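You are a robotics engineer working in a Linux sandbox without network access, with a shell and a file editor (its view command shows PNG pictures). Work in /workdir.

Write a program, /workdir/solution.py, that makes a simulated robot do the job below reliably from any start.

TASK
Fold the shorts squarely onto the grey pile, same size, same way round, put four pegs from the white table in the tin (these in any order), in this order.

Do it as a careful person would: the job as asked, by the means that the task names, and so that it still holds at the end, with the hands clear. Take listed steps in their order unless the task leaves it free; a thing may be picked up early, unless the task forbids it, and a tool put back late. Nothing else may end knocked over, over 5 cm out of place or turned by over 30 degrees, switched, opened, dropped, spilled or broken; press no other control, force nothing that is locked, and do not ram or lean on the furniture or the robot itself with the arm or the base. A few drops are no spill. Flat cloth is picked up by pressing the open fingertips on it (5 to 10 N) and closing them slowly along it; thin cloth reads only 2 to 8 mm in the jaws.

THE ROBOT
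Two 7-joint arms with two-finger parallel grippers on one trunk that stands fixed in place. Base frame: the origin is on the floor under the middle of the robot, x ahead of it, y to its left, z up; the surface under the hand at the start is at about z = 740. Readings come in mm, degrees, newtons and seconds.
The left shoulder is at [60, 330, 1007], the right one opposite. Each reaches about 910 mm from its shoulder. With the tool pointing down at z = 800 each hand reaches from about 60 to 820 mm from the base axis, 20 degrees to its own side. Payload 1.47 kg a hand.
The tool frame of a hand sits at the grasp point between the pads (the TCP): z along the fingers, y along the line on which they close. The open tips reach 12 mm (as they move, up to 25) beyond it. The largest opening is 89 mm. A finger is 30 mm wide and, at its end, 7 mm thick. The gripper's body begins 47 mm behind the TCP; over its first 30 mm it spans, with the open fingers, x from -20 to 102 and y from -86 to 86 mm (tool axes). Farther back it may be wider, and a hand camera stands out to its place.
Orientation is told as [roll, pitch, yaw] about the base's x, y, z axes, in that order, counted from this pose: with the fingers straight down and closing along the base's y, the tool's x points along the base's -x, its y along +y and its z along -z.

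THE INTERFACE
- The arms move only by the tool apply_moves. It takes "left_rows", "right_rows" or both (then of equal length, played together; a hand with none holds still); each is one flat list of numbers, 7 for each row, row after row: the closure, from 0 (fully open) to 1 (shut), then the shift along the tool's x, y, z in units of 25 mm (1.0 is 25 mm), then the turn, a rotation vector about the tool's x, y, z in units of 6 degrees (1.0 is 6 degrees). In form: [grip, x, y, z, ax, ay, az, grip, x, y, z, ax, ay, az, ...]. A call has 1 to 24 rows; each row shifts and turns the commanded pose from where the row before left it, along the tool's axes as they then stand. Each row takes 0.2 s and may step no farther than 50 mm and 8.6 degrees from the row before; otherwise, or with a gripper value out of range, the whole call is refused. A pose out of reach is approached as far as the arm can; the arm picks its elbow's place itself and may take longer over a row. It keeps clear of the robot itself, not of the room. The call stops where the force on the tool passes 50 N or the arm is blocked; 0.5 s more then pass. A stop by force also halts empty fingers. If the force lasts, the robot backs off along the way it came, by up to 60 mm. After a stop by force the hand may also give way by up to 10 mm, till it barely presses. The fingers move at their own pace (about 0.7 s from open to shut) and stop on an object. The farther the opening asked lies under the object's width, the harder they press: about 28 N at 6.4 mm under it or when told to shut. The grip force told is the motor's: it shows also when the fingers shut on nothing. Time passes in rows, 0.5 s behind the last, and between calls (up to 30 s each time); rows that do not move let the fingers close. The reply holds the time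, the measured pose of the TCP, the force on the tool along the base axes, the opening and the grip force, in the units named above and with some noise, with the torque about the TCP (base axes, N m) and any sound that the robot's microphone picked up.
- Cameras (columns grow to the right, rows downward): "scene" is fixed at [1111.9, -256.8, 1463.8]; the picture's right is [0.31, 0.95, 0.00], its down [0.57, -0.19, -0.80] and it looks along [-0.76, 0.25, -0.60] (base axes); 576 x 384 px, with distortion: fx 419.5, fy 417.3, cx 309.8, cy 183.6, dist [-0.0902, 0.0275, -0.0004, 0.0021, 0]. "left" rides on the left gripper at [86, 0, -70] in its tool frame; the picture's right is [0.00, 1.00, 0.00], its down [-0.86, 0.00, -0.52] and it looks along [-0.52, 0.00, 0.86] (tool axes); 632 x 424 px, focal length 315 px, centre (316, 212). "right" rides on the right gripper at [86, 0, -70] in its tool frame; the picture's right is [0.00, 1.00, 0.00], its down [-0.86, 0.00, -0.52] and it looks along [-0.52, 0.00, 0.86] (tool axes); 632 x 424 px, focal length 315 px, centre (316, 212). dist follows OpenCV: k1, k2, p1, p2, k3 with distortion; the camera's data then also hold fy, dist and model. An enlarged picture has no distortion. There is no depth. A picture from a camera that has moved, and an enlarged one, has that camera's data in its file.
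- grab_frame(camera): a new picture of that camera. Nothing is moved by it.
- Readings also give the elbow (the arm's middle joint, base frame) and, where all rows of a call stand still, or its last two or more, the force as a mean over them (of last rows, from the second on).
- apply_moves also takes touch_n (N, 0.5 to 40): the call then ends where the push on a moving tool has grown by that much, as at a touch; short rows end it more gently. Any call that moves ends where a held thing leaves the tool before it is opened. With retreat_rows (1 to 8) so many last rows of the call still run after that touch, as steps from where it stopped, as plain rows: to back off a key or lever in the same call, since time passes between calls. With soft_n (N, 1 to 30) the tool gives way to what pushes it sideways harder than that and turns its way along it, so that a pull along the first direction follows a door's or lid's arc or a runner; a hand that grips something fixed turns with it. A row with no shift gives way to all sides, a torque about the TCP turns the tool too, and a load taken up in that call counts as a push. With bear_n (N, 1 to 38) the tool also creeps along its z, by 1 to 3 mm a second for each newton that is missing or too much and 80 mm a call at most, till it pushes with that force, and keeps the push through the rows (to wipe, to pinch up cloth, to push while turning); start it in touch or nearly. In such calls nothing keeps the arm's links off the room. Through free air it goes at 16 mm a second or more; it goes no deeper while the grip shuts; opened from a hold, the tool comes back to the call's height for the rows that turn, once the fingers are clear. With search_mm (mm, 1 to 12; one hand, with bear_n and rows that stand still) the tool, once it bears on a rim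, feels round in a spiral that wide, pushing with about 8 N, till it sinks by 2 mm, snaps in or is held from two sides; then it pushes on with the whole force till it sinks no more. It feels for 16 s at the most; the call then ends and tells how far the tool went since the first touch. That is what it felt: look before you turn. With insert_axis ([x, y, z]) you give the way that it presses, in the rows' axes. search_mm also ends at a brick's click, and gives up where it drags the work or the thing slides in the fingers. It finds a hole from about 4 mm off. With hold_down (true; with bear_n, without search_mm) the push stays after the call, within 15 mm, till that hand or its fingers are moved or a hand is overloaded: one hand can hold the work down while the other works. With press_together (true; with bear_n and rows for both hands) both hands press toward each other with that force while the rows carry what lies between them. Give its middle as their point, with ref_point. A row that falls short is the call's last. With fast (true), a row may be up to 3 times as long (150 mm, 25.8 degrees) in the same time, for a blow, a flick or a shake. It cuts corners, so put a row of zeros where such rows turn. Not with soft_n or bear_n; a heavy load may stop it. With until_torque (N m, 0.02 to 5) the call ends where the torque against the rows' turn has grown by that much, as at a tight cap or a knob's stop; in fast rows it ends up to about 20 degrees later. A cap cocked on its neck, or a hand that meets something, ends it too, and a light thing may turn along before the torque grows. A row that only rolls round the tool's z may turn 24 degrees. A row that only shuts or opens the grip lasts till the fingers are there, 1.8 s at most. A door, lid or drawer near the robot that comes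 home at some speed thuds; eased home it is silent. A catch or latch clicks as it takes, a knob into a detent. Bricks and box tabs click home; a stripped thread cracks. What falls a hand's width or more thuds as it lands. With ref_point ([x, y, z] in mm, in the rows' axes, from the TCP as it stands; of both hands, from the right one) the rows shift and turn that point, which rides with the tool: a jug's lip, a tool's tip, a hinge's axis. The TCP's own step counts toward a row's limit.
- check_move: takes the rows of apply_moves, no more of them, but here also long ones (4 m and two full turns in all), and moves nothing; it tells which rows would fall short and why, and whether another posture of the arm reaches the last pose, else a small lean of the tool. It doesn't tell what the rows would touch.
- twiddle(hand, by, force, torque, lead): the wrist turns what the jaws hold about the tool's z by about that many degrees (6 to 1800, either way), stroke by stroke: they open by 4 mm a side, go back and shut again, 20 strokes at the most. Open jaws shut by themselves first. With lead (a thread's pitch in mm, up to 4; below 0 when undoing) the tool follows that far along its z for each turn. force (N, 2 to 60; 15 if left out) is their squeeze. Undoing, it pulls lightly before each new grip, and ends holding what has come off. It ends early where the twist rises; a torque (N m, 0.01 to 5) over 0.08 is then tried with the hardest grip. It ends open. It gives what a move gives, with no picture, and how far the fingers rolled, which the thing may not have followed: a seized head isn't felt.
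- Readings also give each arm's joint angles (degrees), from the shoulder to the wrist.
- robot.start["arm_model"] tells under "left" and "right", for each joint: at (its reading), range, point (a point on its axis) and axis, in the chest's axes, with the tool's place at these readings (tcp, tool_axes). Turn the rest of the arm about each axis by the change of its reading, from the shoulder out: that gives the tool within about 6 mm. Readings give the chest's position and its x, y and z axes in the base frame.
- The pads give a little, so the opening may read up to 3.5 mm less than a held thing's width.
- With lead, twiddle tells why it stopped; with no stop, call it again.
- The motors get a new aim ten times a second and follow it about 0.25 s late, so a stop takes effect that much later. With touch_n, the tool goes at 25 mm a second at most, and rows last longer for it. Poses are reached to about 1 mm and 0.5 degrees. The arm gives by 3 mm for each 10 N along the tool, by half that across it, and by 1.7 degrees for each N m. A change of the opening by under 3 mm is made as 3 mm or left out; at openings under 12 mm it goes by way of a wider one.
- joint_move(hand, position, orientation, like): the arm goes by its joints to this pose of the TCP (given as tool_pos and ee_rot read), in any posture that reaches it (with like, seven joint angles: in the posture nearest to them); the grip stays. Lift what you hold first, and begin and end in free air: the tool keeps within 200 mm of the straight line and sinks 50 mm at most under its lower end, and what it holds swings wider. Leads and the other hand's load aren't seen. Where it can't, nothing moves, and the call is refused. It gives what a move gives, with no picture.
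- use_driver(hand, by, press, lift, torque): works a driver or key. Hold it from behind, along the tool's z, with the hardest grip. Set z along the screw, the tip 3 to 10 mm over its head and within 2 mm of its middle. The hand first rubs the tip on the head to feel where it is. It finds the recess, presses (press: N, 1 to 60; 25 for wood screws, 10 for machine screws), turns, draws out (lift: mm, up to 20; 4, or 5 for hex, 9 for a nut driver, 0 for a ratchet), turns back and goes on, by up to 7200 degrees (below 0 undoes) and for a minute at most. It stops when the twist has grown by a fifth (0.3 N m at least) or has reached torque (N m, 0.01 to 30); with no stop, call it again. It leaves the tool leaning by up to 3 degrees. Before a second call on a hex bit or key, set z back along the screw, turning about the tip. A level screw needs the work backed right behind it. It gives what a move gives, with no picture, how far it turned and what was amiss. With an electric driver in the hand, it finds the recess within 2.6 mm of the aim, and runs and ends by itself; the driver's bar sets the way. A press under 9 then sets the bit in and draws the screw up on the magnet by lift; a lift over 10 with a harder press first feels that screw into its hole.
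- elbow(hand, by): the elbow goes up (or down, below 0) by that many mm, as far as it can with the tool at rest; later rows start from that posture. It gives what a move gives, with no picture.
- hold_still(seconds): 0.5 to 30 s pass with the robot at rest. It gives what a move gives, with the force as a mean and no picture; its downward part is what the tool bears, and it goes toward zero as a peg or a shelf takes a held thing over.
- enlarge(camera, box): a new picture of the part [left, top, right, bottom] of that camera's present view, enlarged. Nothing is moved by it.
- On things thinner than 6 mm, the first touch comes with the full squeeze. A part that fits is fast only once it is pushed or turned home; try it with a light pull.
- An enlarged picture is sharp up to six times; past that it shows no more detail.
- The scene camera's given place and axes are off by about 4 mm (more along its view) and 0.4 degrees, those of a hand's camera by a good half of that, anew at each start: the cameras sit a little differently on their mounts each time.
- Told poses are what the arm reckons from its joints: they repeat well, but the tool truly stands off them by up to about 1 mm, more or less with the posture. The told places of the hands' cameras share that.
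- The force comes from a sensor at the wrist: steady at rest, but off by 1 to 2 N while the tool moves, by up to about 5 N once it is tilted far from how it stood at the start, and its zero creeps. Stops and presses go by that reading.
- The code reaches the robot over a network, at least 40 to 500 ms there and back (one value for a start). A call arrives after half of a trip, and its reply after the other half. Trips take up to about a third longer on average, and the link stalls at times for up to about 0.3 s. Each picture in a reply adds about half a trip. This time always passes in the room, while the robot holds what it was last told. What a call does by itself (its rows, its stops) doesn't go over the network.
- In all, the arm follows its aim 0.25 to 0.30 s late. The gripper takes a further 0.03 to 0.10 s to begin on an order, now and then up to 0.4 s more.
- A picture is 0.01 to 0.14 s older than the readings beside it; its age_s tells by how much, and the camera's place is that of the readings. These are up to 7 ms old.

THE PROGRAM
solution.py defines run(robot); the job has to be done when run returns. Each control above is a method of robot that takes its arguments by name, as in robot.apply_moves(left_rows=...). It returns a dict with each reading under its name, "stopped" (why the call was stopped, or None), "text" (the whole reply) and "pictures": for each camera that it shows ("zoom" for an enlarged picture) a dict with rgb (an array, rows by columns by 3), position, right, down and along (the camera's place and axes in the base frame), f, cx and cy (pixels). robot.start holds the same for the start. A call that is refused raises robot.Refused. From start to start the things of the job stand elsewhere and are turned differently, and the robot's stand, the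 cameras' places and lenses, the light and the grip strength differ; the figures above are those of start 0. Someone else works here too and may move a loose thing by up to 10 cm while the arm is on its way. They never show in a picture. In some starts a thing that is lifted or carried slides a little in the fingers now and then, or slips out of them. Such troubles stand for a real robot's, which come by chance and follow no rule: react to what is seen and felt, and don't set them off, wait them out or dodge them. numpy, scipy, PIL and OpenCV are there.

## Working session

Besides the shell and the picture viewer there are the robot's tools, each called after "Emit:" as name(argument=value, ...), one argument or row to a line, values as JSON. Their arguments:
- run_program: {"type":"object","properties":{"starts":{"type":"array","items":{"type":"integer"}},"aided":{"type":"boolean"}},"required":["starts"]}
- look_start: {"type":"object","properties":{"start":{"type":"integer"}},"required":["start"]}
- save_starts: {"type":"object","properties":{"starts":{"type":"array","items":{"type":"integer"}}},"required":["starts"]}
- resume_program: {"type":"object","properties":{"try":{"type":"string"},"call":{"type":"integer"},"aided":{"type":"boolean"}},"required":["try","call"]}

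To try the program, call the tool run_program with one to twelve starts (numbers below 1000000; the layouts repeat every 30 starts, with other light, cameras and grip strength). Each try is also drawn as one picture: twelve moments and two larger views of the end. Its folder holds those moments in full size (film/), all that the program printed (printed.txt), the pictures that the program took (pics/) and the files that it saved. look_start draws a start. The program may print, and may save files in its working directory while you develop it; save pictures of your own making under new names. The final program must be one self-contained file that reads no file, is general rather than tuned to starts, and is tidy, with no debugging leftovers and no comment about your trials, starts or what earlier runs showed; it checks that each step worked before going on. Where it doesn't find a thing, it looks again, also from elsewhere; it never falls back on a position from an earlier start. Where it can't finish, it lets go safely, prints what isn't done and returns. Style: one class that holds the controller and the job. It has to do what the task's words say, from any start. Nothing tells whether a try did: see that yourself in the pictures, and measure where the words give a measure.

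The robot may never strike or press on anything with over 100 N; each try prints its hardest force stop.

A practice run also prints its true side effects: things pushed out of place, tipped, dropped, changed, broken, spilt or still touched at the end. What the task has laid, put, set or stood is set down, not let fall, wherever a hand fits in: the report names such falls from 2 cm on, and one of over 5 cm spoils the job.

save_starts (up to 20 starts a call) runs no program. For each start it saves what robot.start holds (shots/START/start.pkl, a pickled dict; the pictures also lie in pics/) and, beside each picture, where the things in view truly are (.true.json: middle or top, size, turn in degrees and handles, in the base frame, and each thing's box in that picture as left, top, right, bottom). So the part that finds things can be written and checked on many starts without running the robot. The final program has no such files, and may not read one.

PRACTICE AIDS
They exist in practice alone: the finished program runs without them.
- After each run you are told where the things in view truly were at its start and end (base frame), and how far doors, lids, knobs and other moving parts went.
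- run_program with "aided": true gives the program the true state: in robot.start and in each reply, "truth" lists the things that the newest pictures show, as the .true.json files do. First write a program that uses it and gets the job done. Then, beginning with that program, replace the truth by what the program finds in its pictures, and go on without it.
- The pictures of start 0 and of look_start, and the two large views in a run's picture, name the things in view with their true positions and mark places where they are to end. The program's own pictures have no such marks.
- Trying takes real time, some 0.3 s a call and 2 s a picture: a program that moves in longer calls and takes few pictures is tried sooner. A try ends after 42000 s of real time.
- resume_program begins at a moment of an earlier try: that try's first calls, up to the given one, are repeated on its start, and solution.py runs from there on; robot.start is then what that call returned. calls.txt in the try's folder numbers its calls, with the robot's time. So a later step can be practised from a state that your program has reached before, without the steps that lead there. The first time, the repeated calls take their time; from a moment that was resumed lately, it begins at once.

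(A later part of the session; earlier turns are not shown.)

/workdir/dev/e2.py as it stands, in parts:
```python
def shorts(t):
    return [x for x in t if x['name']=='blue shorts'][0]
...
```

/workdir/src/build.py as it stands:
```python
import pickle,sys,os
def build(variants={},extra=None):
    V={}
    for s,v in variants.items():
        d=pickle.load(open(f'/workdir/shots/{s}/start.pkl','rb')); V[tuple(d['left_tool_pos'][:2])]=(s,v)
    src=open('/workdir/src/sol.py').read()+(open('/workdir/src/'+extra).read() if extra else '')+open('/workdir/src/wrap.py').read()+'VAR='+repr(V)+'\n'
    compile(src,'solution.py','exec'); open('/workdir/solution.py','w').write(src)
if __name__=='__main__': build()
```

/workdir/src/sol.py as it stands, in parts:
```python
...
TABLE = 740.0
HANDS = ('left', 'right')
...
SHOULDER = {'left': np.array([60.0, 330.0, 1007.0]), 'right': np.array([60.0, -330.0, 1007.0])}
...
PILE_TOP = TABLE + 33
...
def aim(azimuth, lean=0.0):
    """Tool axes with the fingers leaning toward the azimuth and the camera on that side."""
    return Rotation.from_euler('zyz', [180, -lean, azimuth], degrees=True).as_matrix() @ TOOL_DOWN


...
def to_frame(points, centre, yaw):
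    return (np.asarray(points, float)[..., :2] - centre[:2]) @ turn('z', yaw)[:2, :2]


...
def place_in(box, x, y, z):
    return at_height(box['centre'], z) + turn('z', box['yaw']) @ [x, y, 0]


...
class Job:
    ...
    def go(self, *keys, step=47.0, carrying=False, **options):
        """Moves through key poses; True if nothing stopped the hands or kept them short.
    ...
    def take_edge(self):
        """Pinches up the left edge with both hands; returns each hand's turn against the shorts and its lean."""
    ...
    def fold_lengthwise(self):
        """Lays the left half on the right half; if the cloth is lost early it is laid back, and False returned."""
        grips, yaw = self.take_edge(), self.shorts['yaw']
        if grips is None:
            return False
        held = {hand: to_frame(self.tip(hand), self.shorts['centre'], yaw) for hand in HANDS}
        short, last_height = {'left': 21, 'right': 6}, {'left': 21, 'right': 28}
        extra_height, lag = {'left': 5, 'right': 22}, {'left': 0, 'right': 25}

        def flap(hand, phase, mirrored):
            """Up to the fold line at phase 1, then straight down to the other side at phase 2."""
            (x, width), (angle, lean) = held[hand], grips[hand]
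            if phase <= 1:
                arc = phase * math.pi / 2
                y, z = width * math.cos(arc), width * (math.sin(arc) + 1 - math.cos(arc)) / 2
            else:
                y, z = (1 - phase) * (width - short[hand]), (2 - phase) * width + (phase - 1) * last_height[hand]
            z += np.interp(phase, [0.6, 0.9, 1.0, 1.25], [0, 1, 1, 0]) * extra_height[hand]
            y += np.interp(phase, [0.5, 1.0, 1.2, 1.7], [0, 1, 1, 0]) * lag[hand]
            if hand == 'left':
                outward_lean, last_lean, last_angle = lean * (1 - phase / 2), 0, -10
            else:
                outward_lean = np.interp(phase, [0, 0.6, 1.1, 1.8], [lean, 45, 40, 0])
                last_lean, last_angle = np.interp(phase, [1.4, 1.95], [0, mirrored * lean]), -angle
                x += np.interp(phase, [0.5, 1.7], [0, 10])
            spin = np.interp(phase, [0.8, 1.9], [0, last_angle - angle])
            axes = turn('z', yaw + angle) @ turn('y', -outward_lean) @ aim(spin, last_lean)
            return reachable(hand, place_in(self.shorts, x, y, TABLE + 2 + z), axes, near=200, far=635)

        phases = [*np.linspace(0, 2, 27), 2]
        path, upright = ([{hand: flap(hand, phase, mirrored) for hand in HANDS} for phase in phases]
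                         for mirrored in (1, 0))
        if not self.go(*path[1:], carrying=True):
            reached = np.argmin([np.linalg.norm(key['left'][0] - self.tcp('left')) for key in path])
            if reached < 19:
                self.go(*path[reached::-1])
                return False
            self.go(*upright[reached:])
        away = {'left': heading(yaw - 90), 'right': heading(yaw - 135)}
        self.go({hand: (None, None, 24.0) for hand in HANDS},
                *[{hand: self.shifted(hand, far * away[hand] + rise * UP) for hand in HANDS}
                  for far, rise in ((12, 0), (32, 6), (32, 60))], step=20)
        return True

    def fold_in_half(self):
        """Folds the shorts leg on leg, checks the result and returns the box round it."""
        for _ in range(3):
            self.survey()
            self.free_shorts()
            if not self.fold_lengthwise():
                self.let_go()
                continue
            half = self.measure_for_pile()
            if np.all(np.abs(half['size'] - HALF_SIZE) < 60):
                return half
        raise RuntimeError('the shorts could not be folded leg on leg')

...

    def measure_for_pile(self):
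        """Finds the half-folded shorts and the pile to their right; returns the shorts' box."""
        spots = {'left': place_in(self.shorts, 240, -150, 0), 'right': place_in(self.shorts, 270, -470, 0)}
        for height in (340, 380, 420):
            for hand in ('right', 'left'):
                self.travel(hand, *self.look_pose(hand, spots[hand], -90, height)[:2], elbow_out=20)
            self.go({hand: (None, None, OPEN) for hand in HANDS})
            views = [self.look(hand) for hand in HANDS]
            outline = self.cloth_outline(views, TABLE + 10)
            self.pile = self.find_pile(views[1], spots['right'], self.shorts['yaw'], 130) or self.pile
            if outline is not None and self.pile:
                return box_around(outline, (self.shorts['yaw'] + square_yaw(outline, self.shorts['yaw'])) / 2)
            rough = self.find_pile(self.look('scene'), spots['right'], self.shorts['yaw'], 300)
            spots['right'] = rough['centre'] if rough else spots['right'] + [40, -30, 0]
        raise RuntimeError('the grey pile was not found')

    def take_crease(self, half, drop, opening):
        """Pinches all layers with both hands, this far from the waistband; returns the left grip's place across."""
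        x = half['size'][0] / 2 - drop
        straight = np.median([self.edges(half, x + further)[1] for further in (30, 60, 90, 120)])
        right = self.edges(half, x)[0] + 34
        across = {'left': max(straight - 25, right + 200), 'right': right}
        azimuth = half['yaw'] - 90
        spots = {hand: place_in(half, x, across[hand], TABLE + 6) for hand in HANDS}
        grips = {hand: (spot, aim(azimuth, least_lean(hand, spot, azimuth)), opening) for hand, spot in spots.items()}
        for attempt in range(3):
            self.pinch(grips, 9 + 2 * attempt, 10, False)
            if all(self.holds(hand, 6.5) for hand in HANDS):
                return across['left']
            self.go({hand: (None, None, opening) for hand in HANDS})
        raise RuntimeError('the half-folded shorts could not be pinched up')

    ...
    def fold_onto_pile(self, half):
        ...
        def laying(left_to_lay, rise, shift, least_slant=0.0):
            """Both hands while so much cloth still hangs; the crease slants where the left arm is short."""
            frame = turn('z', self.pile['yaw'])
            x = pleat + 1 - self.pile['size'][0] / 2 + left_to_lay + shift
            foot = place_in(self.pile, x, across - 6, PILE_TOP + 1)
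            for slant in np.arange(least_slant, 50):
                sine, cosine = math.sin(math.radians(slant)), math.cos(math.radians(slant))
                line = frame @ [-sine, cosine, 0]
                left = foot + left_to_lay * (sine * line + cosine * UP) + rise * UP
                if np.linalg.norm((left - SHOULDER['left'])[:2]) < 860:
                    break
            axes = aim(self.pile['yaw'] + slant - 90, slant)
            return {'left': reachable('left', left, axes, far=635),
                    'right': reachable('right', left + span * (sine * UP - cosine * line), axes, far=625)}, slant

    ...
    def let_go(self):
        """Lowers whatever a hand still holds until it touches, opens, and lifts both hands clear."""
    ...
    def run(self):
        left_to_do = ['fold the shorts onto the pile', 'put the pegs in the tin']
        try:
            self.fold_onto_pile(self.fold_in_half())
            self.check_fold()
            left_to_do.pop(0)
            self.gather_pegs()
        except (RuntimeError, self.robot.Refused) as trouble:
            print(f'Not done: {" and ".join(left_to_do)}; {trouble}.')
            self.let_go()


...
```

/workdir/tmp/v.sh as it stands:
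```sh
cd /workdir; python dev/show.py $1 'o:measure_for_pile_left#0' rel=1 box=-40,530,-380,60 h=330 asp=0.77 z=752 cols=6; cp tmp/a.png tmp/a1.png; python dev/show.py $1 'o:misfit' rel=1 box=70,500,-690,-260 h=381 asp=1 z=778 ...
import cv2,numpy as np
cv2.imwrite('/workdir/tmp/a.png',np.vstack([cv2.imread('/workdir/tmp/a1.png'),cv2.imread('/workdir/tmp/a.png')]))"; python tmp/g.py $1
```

```bash
cd /workdir; python - <<'EOF'
s=open('src/sol.py').read()
def rep(a,b,n=1):
    global s
    assert s.count(a)==n,(a,s.count(a))
    s=s.replace(a,b)
rep('''        """Lays the left half on the right half; if the cloth is lost early it is laid back, and False returned."""
        grips, yaw = self.take_edge(), self.shorts['yaw']
        if grips is None:
            return False
''','''        """Lays the left half on the right half and returns the middle of the result, or None if the cloth is lost.

        Where the left arm would be too short for the way down, the lifted shorts are first drawn toward it.
        """
        grips, yaw = self.take_edge(), self.shorts['yaw']
        if grips is None:
            return None
''')
rep('''
        def flap(hand, phase, mirrored):''','''        ahead, aside = to_frame(SHOULDER['left'], place_in(self.shorts, *held['left'] * [1, -1], 0), yaw)
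        draw = max(aside - math.sqrt(max(self.V.get('far', 895) ** 2 - ahead ** 2, 0)), 0)

        def flap(hand, phase, drawn, mirrored):''')
rep("place_in(self.shorts, x, y, TABLE + 2 + z), axes","place_in(self.shorts, x, y + drawn, TABLE + 2 + z), axes")
rep('''        phases = [*np.linspace(0, 2, 27), 2]
        path, upright = ([{hand: flap(hand, phase, mirrored) for hand in HANDS} for phase in phases]
                         for mirrored in (1, 0))
''','''        phases = [*np.linspace(0, 2, 27), 2]
        k = self.V.get('k', 8)
        steps = [(phase, 0) for phase in phases[:k + 1]]
        steps += [(phases[k], drawn) for drawn in np.linspace(0, draw + self.V.get('lag', 20), 10) if draw]
        steps += [(phase, draw) for phase in phases[k + 1:]]
        path, upright = ([{hand: flap(hand, *step, mirrored) for hand in HANDS} for step in steps]
                         for mirrored in (1, 0))
''')
rep('''            if reached < 19:
                self.go(*path[reached::-1])
                return False
''','''            if steps[reached][0] < 1.45:
                self.go(*path[reached::-1])
                return None
''')
rep('''(32, 60))], step=20)
        return True
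''','''(32, 60))], step=20)
        return place_in(self.shorts, 240, draw - 150, 0)
''')
rep('''            if not self.fold_lengthwise():
                self.let_go()
                continue
            half = self.measure_for_pile()
''','''            middle = self.fold_lengthwise()
            if middle is None:
                self.let_go()
                continue
            half = self.measure_for_pile(middle)
''')
rep("def measure_for_pile(self):","def measure_for_pile(self, middle):")
rep("spots = {'left': place_in(self.shorts, 240, -150, 0), ","spots = {'left': middle, ")
rep("for slant in np.arange(least_slant, 50):","for slant in np.arange(least_slant, np.interp(left_to_lay, [0, self.V.get('knee', 90)], [1, self.V.get('cap', 36)])):")
rep('''                    break
            axes = aim(self.pile['yaw'] + slant - 90, slant)''','''                    break
            left -= (left - SHOULDER['left']) * max(1 - 922 / np.linalg.norm(left - SHOULDER['left']), 0)
            axes = aim(self.pile['yaw'] + slant - 90, slant)''')
rep('''            left_to_do.pop(0)
''','''            left_to_do.pop(0)
            if self.V.get('nopegs'):
                return
''')
open('src/sol.py','w').write(s)
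EOF
cat > tmp/b.py <<'EOF'
import sys; sys.path.insert(0,'/workdir/src')
from build import build
V={25:dict(nopegs=1),55:dict(nopegs=1,cap=40),85:dict(nopegs=1,knee=140),115:dict(nopegs=1,cap=31)}
build(V); print(list(V))
EOF
python tmp/b.py; python src/fake.py 25 16 17 2>&1 | tail; grep fold_len tmp/fake25.txt tmp/fake16.txt | cut -c1-250
```

```text
[25, 55, 85, 115]
== 25 [ 375. -130.] t=109 in tin 0
[34] fold_in_half>fold_lengthwise t=65.6  !!left reach: row 3 off 6 q=[39. 97. -3. 16. -2.  8. 33.]
== 16 [375.  20.] t=220 in tin 4
== 17 [325. -30.] t=219 in tin 4
[12] fold_in_half>fold_lengthwise t=26.8  !!right reach: row 9 off 55 q=[ 173.   34. -118.  145.   57.   16.  -27.]
tmp/fake25.txt:[25] fold_in_half>fold_lengthwise>take_edge JM t=43.5  | l [766,86,828] f=[0,0,0] gap=24.0 q=[5,63,33,48,-33,64,10]
tmp/fake25.txt:[26] fold_in_half>fold_lengthwise>take_edge JM t=47.0  | r [416,5,813] f=[0,0,0] gap=13.999999999999995 q=[-6,9,42,145,-41,1,31]
tmp/fake25.txt:[27] fold_in_half>fold_lengthwise>take_edge t=48.1  | r [401,85,783] f=[0,0,0] gap=33.0 q=[27,20,18,131,-64,5,60]
tmp/fake25.txt:[28] _in_half>fold_lengthwise>take_edge>pinch t=49.2  | l [766,86,778] f=[0,0,0] gap=43.00000000000001 q=[4,66,32,50,-34,58,11] | r [386,175,778] f=[0,0,0] gap=33.0 q=[35,29,20,117,-61,14,63]
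tmp/fake25.txt:[29] _in_half>fold_lengthwise>take_edge>pinch t=50.3  | l [766,86,747] f=[0,0,0] gap=43.00000000000001 q=[5,69,32,51,-35,56,12] | r [386,175,747] f=[0,0,0] gap=33.0 q=[39,33,15,115,-68,11,70]
tmp/fake25.txt:[30] _in_half>fold_lengthwise>take_edge>pinch t=51.8  | l [766,86,747] f=[0,0,0] gap=43.00000000000001 q=[5,69,32,51,-35,56,12] | r [386,175,747] f=[0,0,0] gap=33.0 q=[39,33,15,115,-68,11,70]
tmp/fake25.txt:[31] _in_half>fold_lengthwise>take_edge>pinch t=54.3  | l [760,69,747] f=[0,0,0] gap=3.5 q=[6,69,31,51,-35,56,13] | r [395,166,747] f=[0,0,0] gap=3.5 q=[37,33,15,116,-68,10,68]
tmp/fake25.txt:[32] fold_in_half>fold_lengthwise t=59.8  | l [750,-26,939] f=[0,0,0] gap=3.5 q=[12,55,35,48,-33,61,21] | r [392,-6,1050] f=[0,0,0] gap=3.5 q=[51,-31,-7,146,-6,25,20]
tmp/fake25.txt:[33] fold_in_half>fold_lengthwise t=63.5  | l [754,-210,752] f=[0,0,0] gap=3.5 q=[30,85,10,39,-49,0,64] | r [398,-312,762] f=[0,0,0] gap=3.5 q=[-14,-7,21,161,-71,21,120]
tmp/fake25.txt:[34] fold_in_half>fold_lengthwise t=65.6  | l [754,-242,812] f=[0,0,0] gap=24.0 q=[39,100,-2,5,-2,14,32] | r [375,-334,822] f=[0,0,0] gap=24.0 q=[-3,-27,12,168,-38,29,86] !! left reach: row 3 off 6 q=[39. 97. -3. 16. -2.  8. 33.]
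tmp/fake16.txt:[5] fold_in_half>fold_lengthwise>take_edge JM t=10.5  | l [766,236,828] f=[0,0,0] gap=88.7 q=[-6,63,34,45,-30,76,-2]
tmp/fake16.txt:[6] fold_in_half>fold_lengthwise>take_edge JM t=14.0  | r [413,148,813] f=[0,0,0] gap=88.7 q=[28,24,17,130,-36,-14,15]
tmp/fake16.txt:[7] fold_in_half>fold_lengthwise>take_edge t=15.1  | r [398,228,783] f=[0,0,0] gap=33.0 q=[49,34,5,118,-26,-13,14]
tmp/fake16.txt:[8] _in_half>fold_lengthwise>take_edge>pinch t=16.2  | l [766,236,778] f=[0,0,0] gap=43.00000000000001 q=[-7,66,33,49,-31,70,-1] | r [383,318,778] f=[0,0,0] gap=33.0 q=[58,44,3,100,-21,-5,16]
tmp/fake16.txt:[9] _in_half>fold_lengthwise>take_edge>pinch t=17.3  | l [766,236,747] f=[0,0,0] gap=43.00000000000001 q=[-7,68,32,50,-32,67,-1] | r [383,318,747] f=[0,0,0] gap=33.0 q=[60,48,1,99,-21,-8,17]
tmp/fake16.txt:[10] _in_half>fold_lengthwise>take_edge>pinch t=18.8  | l [766,236,747] f=[0,0,0] gap=43.00000000000001 q=[-7,68,32,50,-32,67,-1] | r [383,318,747] f=[0,0,0] gap=33.0 q=[60,48,1,99,-21,-8,17]
tmp/fake16.txt:[11] _in_half>fold_lengthwise>take_edge>pinch t=21.3  | l [760,219,747] f=[0,0,0] gap=3.5 q=[-6,67,33,52,-32,66,1] | r [395,312,747] f=[0,0,0] gap=3.5 q=[57,48,2,99,-22,-8,16]
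tmp/fake16.txt:[12] fold_in_half>fold_lengthwise t=26.8  | l [750,-39,872] f=[0,0,0] gap=3.5 q=[13,61,34,48,-34,57,25] | r [391,-59,937] f=[0,0,0] gap=3.5 q=[-100,31,134,148,-16,33,45]
tmp/fake16.txt:[13] fold_in_half>fold_lengthwise t=30.9  | l [751,-157,754] f=[0,0,0] gap=3.5 q=[23,77,27,44,-41,27,42] | r [402,-258,760] f=[0,0,0] gap=3.5 q=[-133,-6,165,149,-56,48,145]
tmp/fake16.txt:[14] fold_in_half>fold_lengthwise t=33.0  | l [752,-189,814] f=[0,0,0] gap=24.0 q=[26,75,27,41,-41,29,44] | r [379,-281,820] f=[0,0,0] gap=24.0 q=[-132,11,165,155,-53,57,137]
```

```bash
cd /workdir; sed -i "s/self.V.get('far', 895)/self.V.get('far', 885)/" src/sol.py; python tmp/b.py
```

```text
[25, 55, 85, 115]
```

Emit:
run_program(
  starts=[25,55,85,115],
  aided=true,
)

```text
start 25: the program ran to its end; ended at 139 s after 56 calls; force stops 0; side effects: none; picture: runs/025_start25/film.png
truly, at the start (base frame, mm): blue shorts middle [613.0, -130.0, 742.0], its own corners (two of the hem, then the upper outer ends) [[375.0, 188.0, 745.0], [375.0, -447.0, 745.0], [855.0, -328.0, 746.0], [854.0, 65.0, 750.0]], the middle of its top edge [855.0, -130.0, 742.0], 100% lying open; peg middle [487.0, 227.0, 748.0], turned 67.0 degrees; peg tin top [610.0, 227.0, 744.0], turned -90.0 degrees; peg middle [391.0, -579.0, 748.0], turned -165.0 degrees; peg middle [399.0, 251.0, 748.0], turned -19.0 degrees; peg middle [414.0, -508.0, 748.0], turned 10.0 degrees; tin middle [610.0, 227.0, 763.0], turned -90.0 degrees
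truly, at the end (base frame, mm): blue shorts middle [598.0, -548.0, 781.0], its own corners (two of the hem, then the upper outer ends) [[629.0, -669.0, 777.0], [664.0, -751.0, 773.0], [756.0, -629.0, 782.0], [749.0, -528.0, 798.0]], the middle of its top edge [737.0, -437.0, 767.0], 35% lying open; peg middle [487.0, 227.0, 748.0], turned 67.0 degrees; peg tin top [608.0, 258.0, 744.0], turned -90.0 degrees; peg middle [391.0, -579.0, 748.0], turned -165.0 degrees; peg middle [399.0, 251.0, 748.0], turned -19.0 degrees; peg middle [414.0, -508.0, 748.0], turned 10.0 degrees; folded grey shorts middle [623.0, -601.0, 764.0], turned -88.0 degrees; folded grey shorts middle [629.0, -595.0, 748.0], turned -90.0 degrees; tin middle [608.0, 258.0, 762.0], turned -90.0 degrees
Not quite done: an edge of the shorts lies 30 mm from that of the pile.

start 55: the program ran to its end; ended at 125 s after 55 calls; force stops 0; side effects: none; picture: runs/025_start55/film.png
truly, at the start (base frame, mm): blue shorts middle [613.0, -130.0, 742.0], its own corners (two of the hem, then the upper outer ends) [[375.0, 188.0, 745.0], [375.0, -447.0, 745.0], [855.0, -328.0, 746.0], [854.0, 65.0, 750.0]], the middle of its top edge [855.0, -130.0, 742.0], 100% lying open; peg middle [487.0, 227.0, 748.0], turned 67.0 degrees; peg tin top [610.0, 227.0, 744.0], turned -90.0 degrees; peg middle [391.0, -579.0, 748.0], turned -165.0 degrees; peg middle [399.0, 251.0, 748.0], turned -19.0 degrees; peg middle [414.0, -508.0, 748.0], turned 10.0 degrees; tin middle [610.0, 227.0, 763.0], turned -90.0 degrees
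truly, at the end (base frame, mm): blue shorts middle [595.0, -549.0, 780.0], its own corners (two of the hem, then the upper outer ends) [[641.0, -684.0, 773.0], [651.0, -772.0, 764.0], [749.0, -634.0, 780.0], [752.0, -541.0, 798.0]], the middle of its top edge [734.0, -445.0, 774.0], 35% lying open; peg middle [487.0, 227.0, 748.0], turned 67.0 degrees; peg tin top [612.0, 257.0, 744.0], turned -90.0 degrees; peg middle [391.0, -579.0, 748.0], turned -165.0 degrees; peg middle [399.0, 251.0, 748.0], turned -19.0 degrees; peg middle [414.0, -508.0, 748.0], turned 10.0 degrees; folded grey shorts middle [623.0, -601.0, 764.0], turned -88.0 degrees; folded grey shorts middle [629.0, -595.0, 748.0], turned -90.0 degrees; tin middle [612.0, 257.0, 762.0], turned -90.0 degrees
Not quite done: an edge of the shorts lies 28 mm from that of the pile.

start 85: the program ran to its end; ended at 129 s after 56 calls; force stops 0; side effects: none; picture: runs/025_start85/film.png
truly, at the start (base frame, mm): blue shorts middle [613.0, -130.0, 742.0], its own corners (two of the hem, then the upper outer ends) [[375.0, 188.0, 745.0], [375.0, -447.0, 745.0], [855.0, -328.0, 746.0], [854.0, 65.0, 750.0]], the middle of its top edge [855.0, -130.0, 742.0], 100% lying open; peg middle [487.0, 227.0, 748.0], turned 67.0 degrees; peg tin top [610.0, 227.0, 744.0], turned -90.0 degrees; peg middle [391.0, -579.0, 748.0], turned -165.0 degrees; peg middle [399.0, 251.0, 748.0], turned -19.0 degrees; peg middle [414.0, -508.0, 748.0], turned 10.0 degrees; folded grey shorts middle [623.0, -601.0, 764.0], turned -88.0 degrees; tin middle [610.0, 227.0, 763.0], turned -90.0 degrees; folded grey shorts middle [629.0, -595.0, 748.0], turned -90.0 degrees
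truly, at the end (base frame, mm): blue shorts middle [602.0, -534.0, 780.0], its own corners (two of the hem, then the upper outer ends) [[666.0, -642.0, 773.0], [690.0, -701.0, 774.0], [757.0, -622.0, 780.0], [748.0, -513.0, 798.0]], the middle of its top edge [733.0, -431.0, 761.0], 33% lying open; peg middle [487.0, 227.0, 748.0], turned 67.0 degrees; peg tin top [609.0, 255.0, 744.0], turned -90.0 degrees; peg middle [391.0, -579.0, 748.0], turned -165.0 degrees; peg middle [399.0, 251.0, 748.0], turned -19.0 degrees; peg middle [414.0, -508.0, 748.0], turned 10.0 degrees; folded grey shorts middle [623.0, -601.0, 764.0], turned -88.0 degrees; folded grey shorts middle [629.0, -595.0, 748.0], turned -90.0 degrees; tin middle [609.0, 255.0, 762.0], turned -90.0 degrees
Not quite done: an edge of the shorts lies 29 mm from that of the pile.

start 115: the program ran to its end; ended at 133 s after 55 calls; force stops 0; side effects: none; picture: runs/025_start115/film.png
truly, at the start (base frame, mm): blue shorts middle [613.0, -130.0, 742.0], its own corners (two of the hem, then the upper outer ends) [[375.0, 188.0, 745.0], [375.0, -447.0, 745.0], [855.0, -328.0, 746.0], [854.0, 65.0, 750.0]], the middle of its top edge [855.0, -130.0, 742.0], 100% lying open; peg middle [487.0, 227.0, 748.0], turned 67.0 degrees; peg tin top [610.0, 227.0, 744.0], turned -90.0 degrees; peg middle [391.0, -579.0, 748.0], turned -165.0 degrees; peg middle [399.0, 251.0, 748.0], turned -19.0 degrees; peg middle [414.0, -508.0, 748.0], turned 10.0 degrees; tin middle [610.0, 227.0, 763.0], turned -90.0 degrees; folded grey shorts middle [623.0, -601.0, 764.0], turned -88.0 degrees; folded grey shorts middle [629.0, -595.0, 748.0], turned -90.0 degrees
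truly, at the end (base frame, mm): blue shorts middle [594.0, -543.0, 780.0], its own corners (two of the hem, then the upper outer ends) [[662.0, -658.0, 773.0], [639.0, -714.0, 773.0], [752.0, -629.0, 779.0], [744.0, -541.0, 795.0]], the middle of its top edge [735.0, -436.0, 765.0], 34% lying open; peg middle [487.0, 228.0, 748.0], turned 66.0 degrees; peg tin top [609.0, 258.0, 744.0], turned -90.0 degrees; peg middle [391.0, -579.0, 748.0], turned -165.0 degrees; peg middle [399.0, 251.0, 748.0], turned -19.0 degrees; peg middle [414.0, -508.0, 748.0], turned 10.0 degrees; folded grey shorts middle [623.0, -601.0, 764.0], turned -88.0 degrees; folded grey shorts middle [629.0, -595.0, 748.0], turned -90.0 degrees; tin middle [609.0, 258.0, 762.0], turned -90.0 degrees
Not quite done: an edge of the shorts lies 29 mm from that of the pile.
```

```bash
cd /workdir; python tmp/m.py 025; bash tmp/v.sh 025; for s in 25 55 85 115; do grep -A1 "measure_for_pile pic left" runs/025_start$s/log.txt | tail -1; grep "= measure_for\|= take_crease" runs/025_start$s/log.txt; done; grep "fold_lengthwise t\|fold_onto_pile t" runs/025_start25/log.txt | cut -c1-300
```

```text
025_start25   vertices n,r,f,l [ 0 -7 -7 38] outline [13 -2 -8 25] size [ 5. 23.] neck [120. 160.] top 809.0 open 0.35 est [[-0.0, -1.0, 0.0], [4.0, -2.0, 0.0]]
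025_start55   vertices n,r,f,l [ 3 13 -8 27] outline [12  5 -4 30] size [ 8. 35.] neck [116. 152.] top 805.0 open 0.35 est [[0.0, 0.0, 0.3], [-2.0, -1.0, -2.4]]
025_start85   vertices n,r,f,l [-10 -43  -6  48] outline [  1 -30  -5  34] size [-4.  4.] neck [116. 166.] top 805.0 open 0.33 est [[2.0, 0.0, 0.3], [7.0, 3.0, -0.7]]
025_start115  vertices n,r,f,l [  4 -40 -11  35] outline [ 17 -15 -13  25] size [ 4. 10.] neck [118. 161.] top 801.0 open 0.34 est [[-2.0, -1.0, 0.0], [3.0, -1.0, -0.4]]
25 no fold
55 no fold
85 no fold
115 no fold
      T shorts [[414, -316, 755], [394, -385, 743], [864, -246, 745], [842, -198, 768]] [855.0, -48.0, 741.0] 768.0
   = measure_for_pile {'centre': [621.8, -204.9], 'yaw': 1.9, 'size': [478.6, 339.7]}
   = take_crease 144.9
      T shorts [[415, -314, 759], [400, -389, 743], [868, -243, 745], [842, -209, 762]] [855.0, -44.0, 742.0] 769.0
   = measure_for_pile {'centre': [620.5, -204.2], 'yaw': 2.3, 'size': [481.3, 340.3]}
   = take_crease 144.9
      T shorts [[409, -306, 757], [396, -389, 743], [864, -250, 745], [839, -203, 766]] [856.0, -52.0, 741.0] 766.0
   = measure_for_pile {'centre': [621.8, -204.6], 'yaw': 1.6, 'size': [483.1, 344.8]}
   = take_crease 146.2
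      T shorts [[409, -315, 759], [395, -390, 743], [865, -255, 745], [840, -222, 762]] [857.0, -56.0, 742.0] 771.0
   = measure_for_pile {'centre': [624.9, -211.9], 'yaw': 1.3, 'size': [479.2, 337.8]}
   = take_crease 142.1
[31] fold_in_half>fold_lengthwise t=76.7  | l [746,-9,936] f=[0,0,0] gap=2.0 q=[25,50,2,50,-3,59,10] | r [412,9,1058] f=[0,1,-1] gap=3.2 q=[-1,-34,39,138,44,34,-18]
[32] fold_in_half>fold_lengthwise t=81.6  | l [750,-195,747] f=[0,1,3] gap=2.0 q=[37,78,0,46,-2,9,29] | r [420,-312,759] f=[1,1,0] gap=3.2 q=[-38,-2,51,157,-85,29,137]
[33] fold_in_half>fold_lengthwise t=84.1  | l [750,-227,805] f=[0,0,0] gap=23.9 q=[40,76,-3,43,-1,9,32] | r [398,-335,819] f=[1,1,0] gap=24.4 q=[-22,-24,35,166,-47,24,100]
[43] fold_onto_pile t=109.5  | l [589,-22,1043] f=[0,0,-1] gap=8.8 q=[24,36,18,52,-11,92,-50] | r [598,-273,1043] f=[0,1,-1] gap=9.7 q=[8,13,-3,84,1,83,94]
[44] fold_onto_pile t=113.2  | l [568,-355,997] f=[0,-1,0] gap=8.4 q=[48,54,11,47,-11,35,1] | r [686,-531,1133] f=[1,2,-2] gap=9.7 q=[-3,20,-10,70,-20,68,48]
[46] fold_onto_pile t=116.9  | l [659,-349,983] f=[1,-2,0] gap=8.4 q=[44,64,8,47,-12,6,3] | r [781,-512,1131] f=[0,3,-3] gap=9.7 q=[-2,34,-9,54,-21,62,48]
[47] fold_onto_pile t=122.0  | l [510,-444,790] f=[1,-2,0] gap=8.4 q=[57,84,3,37,-23,-1,-9] | r [519,-705,799] f=[1,4,0] gap=9.7 q=[-32,32,-9,97,6,50,44]
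```

View /workdir/tmp/a.png

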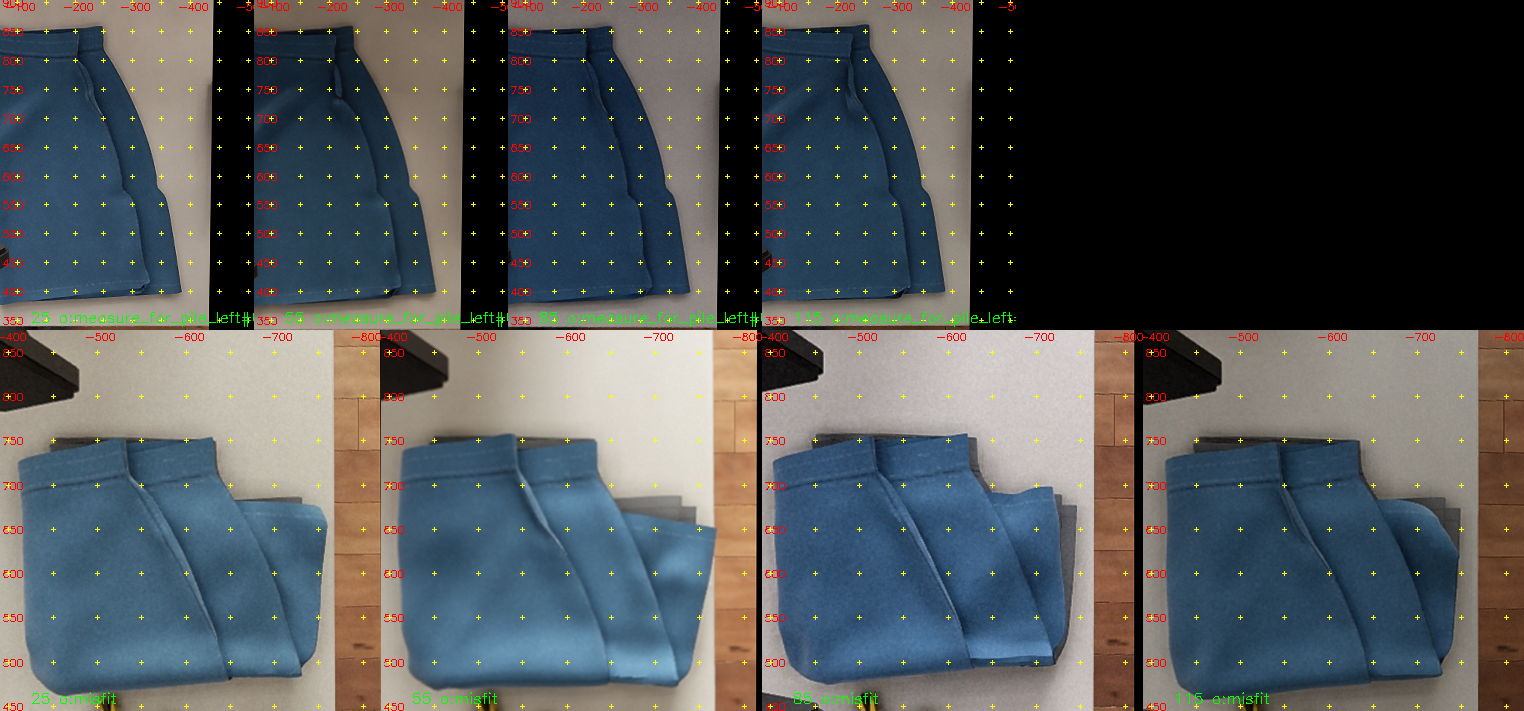

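```bash
cd /workdir; python - <<'EOF'
s=open('src/sol.py').read()
def rep(a,b,n=1):
    global s
    assert s.count(a)==n,(a,s.count(a))
    s=s.replace(a,b)
rep("def flap(hand, phase, drawn, mirrored):","def flap(hand, phase, pull, mirrored):")
rep("place_in(self.shorts, x, y + drawn, TABLE + 2 + z), axes","place_in(self.shorts, x, y, TABLE + 2 + z), axes")
rep('''            if hand == 'left':
                outward_lean,''','''            y += pull * (draw + (0.16 * width + 29) * (phase < 0.65))
            if hand == 'left':
                outward_lean,''')
rep('''        k = self.V.get('k', 8)
        steps = [(phase, 0) for phase in phases[:k + 1]]
        steps += [(phases[k], drawn) for drawn in np.linspace(0, draw + self.V.get('lag', 20), 10) if draw]
        steps += [(phase, draw) for phase in phases[k + 1:]]
''','''        steps = [(phase, phase > 0.65) for phase in phases]
        if draw:
            steps[9:9] = [(phases[8], pull) for pull in np.linspace(0.1, 1, 10)]
''')
rep('''        across = {'left': max(straight - 25, right + 200), 'right': right}
''','''        corner = place_in(self.pile, *self.pile['size'] * [-0.5, 0.5], PILE_TOP)
        inset = np.interp(np.linalg.norm(corner - SHOULDER['left']), [860, 900], [25, self.V.get('inset', 8)])
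        across = {'left': max(straight - inset, right + 200), 'right': right}
''')
rep("max(1 - 922 /","max(1 - 925 /")
open('src/sol.py','w').write(s)
EOF
cat > tmp/b.py <<'EOF'
import sys; sys.path.insert(0,'/workdir/src')
from build import build
V={25:dict(nopegs=1),55:dict(nopegs=1,cap=41),85:dict(nopegs=1,knee=50),115:dict(nopegs=1,inset=2),145:dict(nopegs=1,knee=50,cap=41,inset=4)}
build(V); print(list(V))
EOF
python tmp/b.py; python src/fake.py 25 2>&1 | tail
```

```text
[25, 55, 85, 115, 145]
== 25 [ 375. -130.] t=109 in tin 0
```

Emit:
run_program(
  starts=[25,55,85,115,145],
  aided=true,
)

```text
start 25: the program ran to its end; ended at 137 s after 56 calls; force stops 0; side effects: none; picture: runs/026_start25/film.png
truly, at the start (base frame, mm): blue shorts middle [613.0, -130.0, 742.0], its own corners (two of the hem, then the upper outer ends) [[375.0, 188.0, 745.0], [375.0, -447.0, 745.0], [855.0, -328.0, 746.0], [854.0, 65.0, 750.0]], the middle of its top edge [855.0, -130.0, 742.0], 100% lying open; peg middle [487.0, 227.0, 748.0], turned 67.0 degrees; peg tin top [610.0, 227.0, 744.0], turned -90.0 degrees; peg middle [391.0, -579.0, 748.0], turned -165.0 degrees; peg middle [399.0, 251.0, 748.0], turned -19.0 degrees; peg middle [414.0, -508.0, 748.0], turned 10.0 degrees; tin middle [610.0, 227.0, 763.0], turned -90.0 degrees
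truly, at the end (base frame, mm): blue shorts middle [597.0, -573.0, 781.0], its own corners (two of the hem, then the upper outer ends) [[649.0, -736.0, 773.0], [677.0, -752.0, 774.0], [766.0, -615.0, 778.0], [751.0, -596.0, 803.0]], the middle of its top edge [737.0, -420.0, 777.0], 33% lying open; peg middle [488.0, 230.0, 748.0], turned 66.0 degrees; peg tin top [608.0, 258.0, 744.0], turned -90.0 degrees; peg middle [391.0, -579.0, 748.0], turned -165.0 degrees; peg middle [399.0, 251.0, 748.0], turned -19.0 degrees; peg middle [414.0, -508.0, 748.0], turned 10.0 degrees; folded grey shorts middle [623.0, -601.0, 764.0], turned -88.0 degrees; folded grey shorts middle [629.0, -595.0, 748.0], turned -90.0 degrees; tin middle [608.0, 258.0, 762.0], turned -90.0 degrees

start 55: the program ran to its end; ended at 125 s after 56 calls; force stops 0; side effects: none; picture: runs/026_start55/film.png
truly, at the start (base frame, mm): blue shorts middle [613.0, -130.0, 742.0], its own corners (two of the hem, then the upper outer ends) [[375.0, 188.0, 745.0], [375.0, -447.0, 745.0], [855.0, -328.0, 746.0], [854.0, 65.0, 750.0]], the middle of its top edge [855.0, -130.0, 742.0], 100% lying open; peg middle [487.0, 227.0, 748.0], turned 67.0 degrees; peg tin top [610.0, 227.0, 744.0], turned -90.0 degrees; peg middle [391.0, -579.0, 748.0], turned -165.0 degrees; peg middle [399.0, 251.0, 748.0], turned -19.0 degrees; peg middle [414.0, -508.0, 748.0], turned 10.0 degrees; tin middle [610.0, 227.0, 763.0], turned -90.0 degrees
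truly, at the end (base frame, mm): blue shorts middle [602.0, -569.0, 782.0], its own corners (two of the hem, then the upper outer ends) [[660.0, -714.0, 773.0], [695.0, -737.0, 779.0], [766.0, -620.0, 777.0], [752.0, -597.0, 798.0]], the middle of its top edge [737.0, -427.0, 773.0], 31% lying open; peg middle [488.0, 228.0, 748.0], turned 67.0 degrees; peg tin top [611.0, 257.0, 744.0], turned -90.0 degrees; peg middle [391.0, -579.0, 748.0], turned -165.0 degrees; peg middle [399.0, 251.0, 748.0], turned -19.0 degrees; peg middle [414.0, -508.0, 748.0], turned 10.0 degrees; folded grey shorts middle [623.0, -601.0, 764.0], turned -88.0 degrees; folded grey shorts middle [629.0, -595.0, 748.0], turned -90.0 degrees; tin middle [611.0, 257.0, 762.0], turned -90.0 degrees

start 85: the program ran to its end; ended at 157 s after 71 calls; force stops 0; side effects: none; picture: runs/026_start85/film.png
truly, at the start (base frame, mm): blue shorts middle [613.0, -130.0, 742.0], its own corners (two of the hem, then the upper outer ends) [[375.0, 188.0, 745.0], [375.0, -447.0, 745.0], [855.0, -328.0, 746.0], [854.0, 65.0, 750.0]], the middle of its top edge [855.0, -130.0, 742.0], 100% lying open; peg middle [487.0, 227.0, 748.0], turned 67.0 degrees; peg tin top [610.0, 227.0, 744.0], turned -90.0 degrees; peg middle [391.0, -579.0, 748.0], turned -165.0 degrees; peg middle [399.0, 251.0, 748.0], turned -19.0 degrees; peg middle [414.0, -508.0, 748.0], turned 10.0 degrees; folded grey shorts middle [623.0, -601.0, 764.0], turned -88.0 degrees; tin middle [610.0, 227.0, 763.0], turned -90.0 degrees; folded grey shorts middle [629.0, -595.0, 748.0], turned -90.0 degrees
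truly, at the end (base frame, mm): blue shorts middle [601.0, -562.0, 785.0], its own corners (two of the hem, then the upper outer ends) [[658.0, -688.0, 773.0], [706.0, -698.0, 773.0], [750.0, -616.0, 775.0], [741.0, -605.0, 798.0]], the middle of its top edge [731.0, -419.0, 776.0], 29% lying open; peg middle [487.0, 227.0, 748.0], turned 67.0 degrees; peg tin top [611.0, 255.0, 744.0], turned -90.0 degrees; peg middle [391.0, -579.0, 748.0], turned -165.0 degrees; peg middle [399.0, 251.0, 748.0], turned -19.0 degrees; peg middle [414.0, -508.0, 748.0], turned 10.0 degrees; folded grey shorts middle [623.0, -601.0, 764.0], turned -88.0 degrees; folded grey shorts middle [629.0, -595.0, 748.0], turned -90.0 degrees; tin middle [611.0, 255.0, 762.0], turned -90.0 degrees

start 115: the program ran to its end; ended at 134 s after 56 calls; force stops 0; side effects: none; picture: runs/026_start115/film.png
truly, at the start (base frame, mm): blue shorts middle [613.0, -130.0, 742.0], its own corners (two of the hem, then the upper outer ends) [[375.0, 188.0, 745.0], [375.0, -447.0, 745.0], [855.0, -328.0, 746.0], [854.0, 65.0, 750.0]], the middle of its top edge [855.0, -130.0, 742.0], 100% lying open; peg middle [487.0, 227.0, 748.0], turned 67.0 degrees; peg tin top [610.0, 227.0, 744.0], turned -90.0 degrees; peg middle [391.0, -579.0, 748.0], turned -165.0 degrees; peg middle [399.0, 251.0, 748.0], turned -19.0 degrees; peg middle [414.0, -508.0, 748.0], turned 10.0 degrees; tin middle [610.0, 227.0, 763.0], turned -90.0 degrees; folded grey shorts middle [623.0, -601.0, 764.0], turned -88.0 degrees; folded grey shorts middle [629.0, -595.0, 748.0], turned -90.0 degrees
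truly, at the end (base frame, mm): blue shorts middle [609.0, -575.0, 782.0], its own corners (two of the hem, then the upper outer ends) [[669.0, -693.0, 773.0], [681.0, -725.0, 773.0], [768.0, -637.0, 772.0], [750.0, -598.0, 810.0]], the middle of its top edge [747.0, -438.0, 774.0], 32% lying open; peg middle [488.0, 229.0, 748.0], turned 67.0 degrees; peg tin top [608.0, 257.0, 744.0], turned -90.0 degrees; peg middle [391.0, -579.0, 748.0], turned -165.0 degrees; peg middle [399.0, 251.0, 748.0], turned -19.0 degrees; peg middle [414.0, -508.0, 748.0], turned 10.0 degrees; folded grey shorts middle [623.0, -601.0, 764.0], turned -88.0 degrees; folded grey shorts middle [629.0, -595.0, 748.0], turned -90.0 degrees; tin middle [608.0, 257.0, 762.0], turned -90.0 degrees

start 145: the program ran to its end; ended at 131 s after 57 calls; force stops 0; side effects: none; picture: runs/026_start145/film.png
truly, at the start (base frame, mm): blue shorts middle [613.0, -130.0, 742.0], its own corners (two of the hem, then the upper outer ends) [[375.0, 188.0, 745.0], [375.0, -447.0, 745.0], [855.0, -328.0, 746.0], [854.0, 65.0, 750.0]], the middle of its top edge [855.0, -130.0, 742.0], 100% lying open; peg middle [487.0, 227.0, 748.0], turned 67.0 degrees; peg tin top [610.0, 227.0, 744.0], turned -90.0 degrees; peg middle [391.0, -579.0, 748.0], turned -165.0 degrees; peg middle [399.0, 251.0, 748.0], turned -19.0 degrees; peg middle [414.0, -508.0, 748.0], turned 10.0 degrees; tin middle [610.0, 227.0, 763.0], turned -90.0 degrees
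truly, at the end (base frame, mm): blue shorts middle [600.0, -578.0, 782.0], its own corners (two of the hem, then the upper outer ends) [[610.0, -727.0, 773.0], [689.0, -703.0, 778.0], [772.0, -628.0, 774.0], [745.0, -606.0, 807.0]], the middle of its top edge [748.0, -431.0, 781.0], 33% lying open; peg middle [487.0, 227.0, 748.0], turned 67.0 degrees; peg tin top [613.0, 255.0, 744.0], turned -90.0 degrees; peg middle [391.0, -579.0, 748.0], turned -165.0 degrees; peg middle [399.0, 251.0, 748.0], turned -19.0 degrees; peg middle [414.0, -508.0, 748.0], turned 10.0 degrees; folded grey shorts middle [623.0, -601.0, 764.0], turned -88.0 degrees; folded grey shorts middle [629.0, -595.0, 748.0], turned -90.0 degrees; tin middle [613.0, 255.0, 762.0], turned -90.0 degrees
```

```bash
cd /workdir; python tmp/m.py 026; sed -i 's/box=-40,530,-380,60/box=-40,530,-300,140/' tmp/v.sh; bash tmp/v.sh 026 >/dev/null; sed -i 's/box=-40,530,-300,140/box=-40,530,-380,60/' tmp/v.sh; for s in 25 55 85 115 145; do grep -A1 "measure_for_pile pic left" runs/026_start$s/log.txt | tail -1; grep "= measure_for\|= take_crease" runs/026_start$s/log.txt; done; grep "fold_lengthwise t\|fold_onto_pile t" runs/026_start25/log.txt | cut -c1-300
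```

```text
026_start25   vertices n,r,f,l [ 0 -6  3 20] outline [14 -8 -1 20] size [12. 12.] neck [120. 177.] top 803.0 open 0.33 est [[-2.0, -0.0, 0.4], [3.0, -3.0, -0.8]]
026_start55   vertices n,r,f,l [  3 -20   3  18] outline [ 11 -20  -1  18] size [10. -2.] neck [120. 170.] top 802.0 open 0.31 est [[-0.0, 0.0, 0.2], [3.0, -1.0, -0.2]]
026_start85   vertices n,r,f,l [  1 -52 -13  20] outline [  2 -32 -12  18] size [-10. -14.] neck [114. 178.] top 811.0 open 0.29 est [[1.0, -0.0, 0.0], [7.0, 3.0, -0.2]]
026_start115  vertices n,r,f,l [ -7 -33   5   7] outline [  5 -13   0   9] size [ 5. -4.] neck [130. 159.] top 810.0 open 0.32 est [[-1.0, -1.0, 0.1], [5.0, -2.0, 0.0]]
026_start145  vertices n,r,f,l [  7 -33   9   7] outline [ 19 -17   4  12] size [23. -5.] neck [131. 166.] top 810.0 open 0.33 est [[-0.0, 1.0, 0.0], [2.0, -3.0, 0.3]]
      T shorts [[413, -323, 759], [395, -346, 743], [864, -197, 744], [840, -195, 768]] [850.0, -5.0, 752.0] 768.0
   = measure_for_pile {'centre': [619.3, -174.0], 'yaw': 2.5, 'size': [477.2, 320.4]}
   = take_crease 151.8
      T shorts [[415, -316, 758], [395, -348, 743], [866, -208, 745], [839, -198, 767]] [854.0, -12.0, 748.0] 767.0
   = measure_for_pile {'centre': [616.8, -173.2], 'yaw': 2.4, 'size': [481.8, 321.2]}
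   = take_crease 152.7
      T shorts [[406, -312, 755], [397, -340, 742], [869, -203, 744], [842, -215, 757]] [860.0, -20.0, 758.0] 767.0
   = measure_for_pile {'centre': [625.8, -174.1], 'yaw': 1.1, 'size': [483.6, 314.7]}
   = take_crease 147.8
      T shorts [[409, -316, 762], [398, -354, 742], [868, -209, 745], [841, -203, 768]] [855.0, -15.0, 749.0] 770.0
   = measure_for_pile {'centre': [623.9, -179.8], 'yaw': 2.2, 'size': [477.8, 324.4]}
   = take_crease 160.0
      T shorts [[417, -294, 757], [395, -343, 743], [864, -205, 745], [841, -196, 767]] [856.0, -9.0, 749.0] 768.0
   = measure_for_pile {'centre': [618.9, -170.6], 'yaw': 1.4, 'size': [480.6, 322.4]}
   = take_crease 157.1
[31] fold_in_half>fold_lengthwise t=74.8  | l [745,15,924] f=[0,0,0] gap=2.0 q=[24,51,2,49,-1,62,7] | r [412,38,1039] f=[0,1,-2] gap=3.2 q=[162,40,-124,135,62,38,-33]
[32] fold_in_half>fold_lengthwise t=79.1  | l [749,-196,750] f=[0,1,2] gap=2.0 q=[37,78,0,47,0,8,28] | r [421,-317,757] f=[1,2,0] gap=3.2 q=[114,56,-71,158,80,16,17]
[33] fold_in_half>fold_lengthwise t=82.8  | l [749,-229,808] f=[0,0,0] gap=23.9 q=[40,77,-2,42,1,11,30] | r [398,-340,817] f=[1,1,0] gap=24.4 q=[129,61,-93,165,61,30,24]
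[43] fold_onto_pile t=107.6  | l [586,15,1043] f=[0,0,-1] gap=8.4 q=[21,33,17,56,-9,93,-52] | r [593,-231,1045] f=[1,1,0] gap=9.2 q=[13,13,-3,84,1,84,98]
[44] fold_onto_pile t=110.9  | l [571,-352,1005] f=[3,-4,2] gap=8.8 q=[47,53,12,48,-10,35,-1] | r [686,-530,1127] f=[-1,5,-3] gap=9.2 q=[-2,21,-11,68,-18,70,49]
[46] fold_onto_pile t=114.5  | l [655,-342,986] f=[4,-6,4] gap=8.8 q=[44,62,10,47,-10,14,0] | r [777,-499,1126] f=[-3,7,-6] gap=9.2 q=[0,34,-10,54,-20,63,48]
[47] fold_onto_pile t=119.6  | l [509,-446,784] f=[0,-8,0] gap=6.0 q=[57,87,7,33,-23,2,-12] | r [524,-701,799] f=[0,9,1] gap=8.4 q=[-29,33,-11,97,8,50,43]
```

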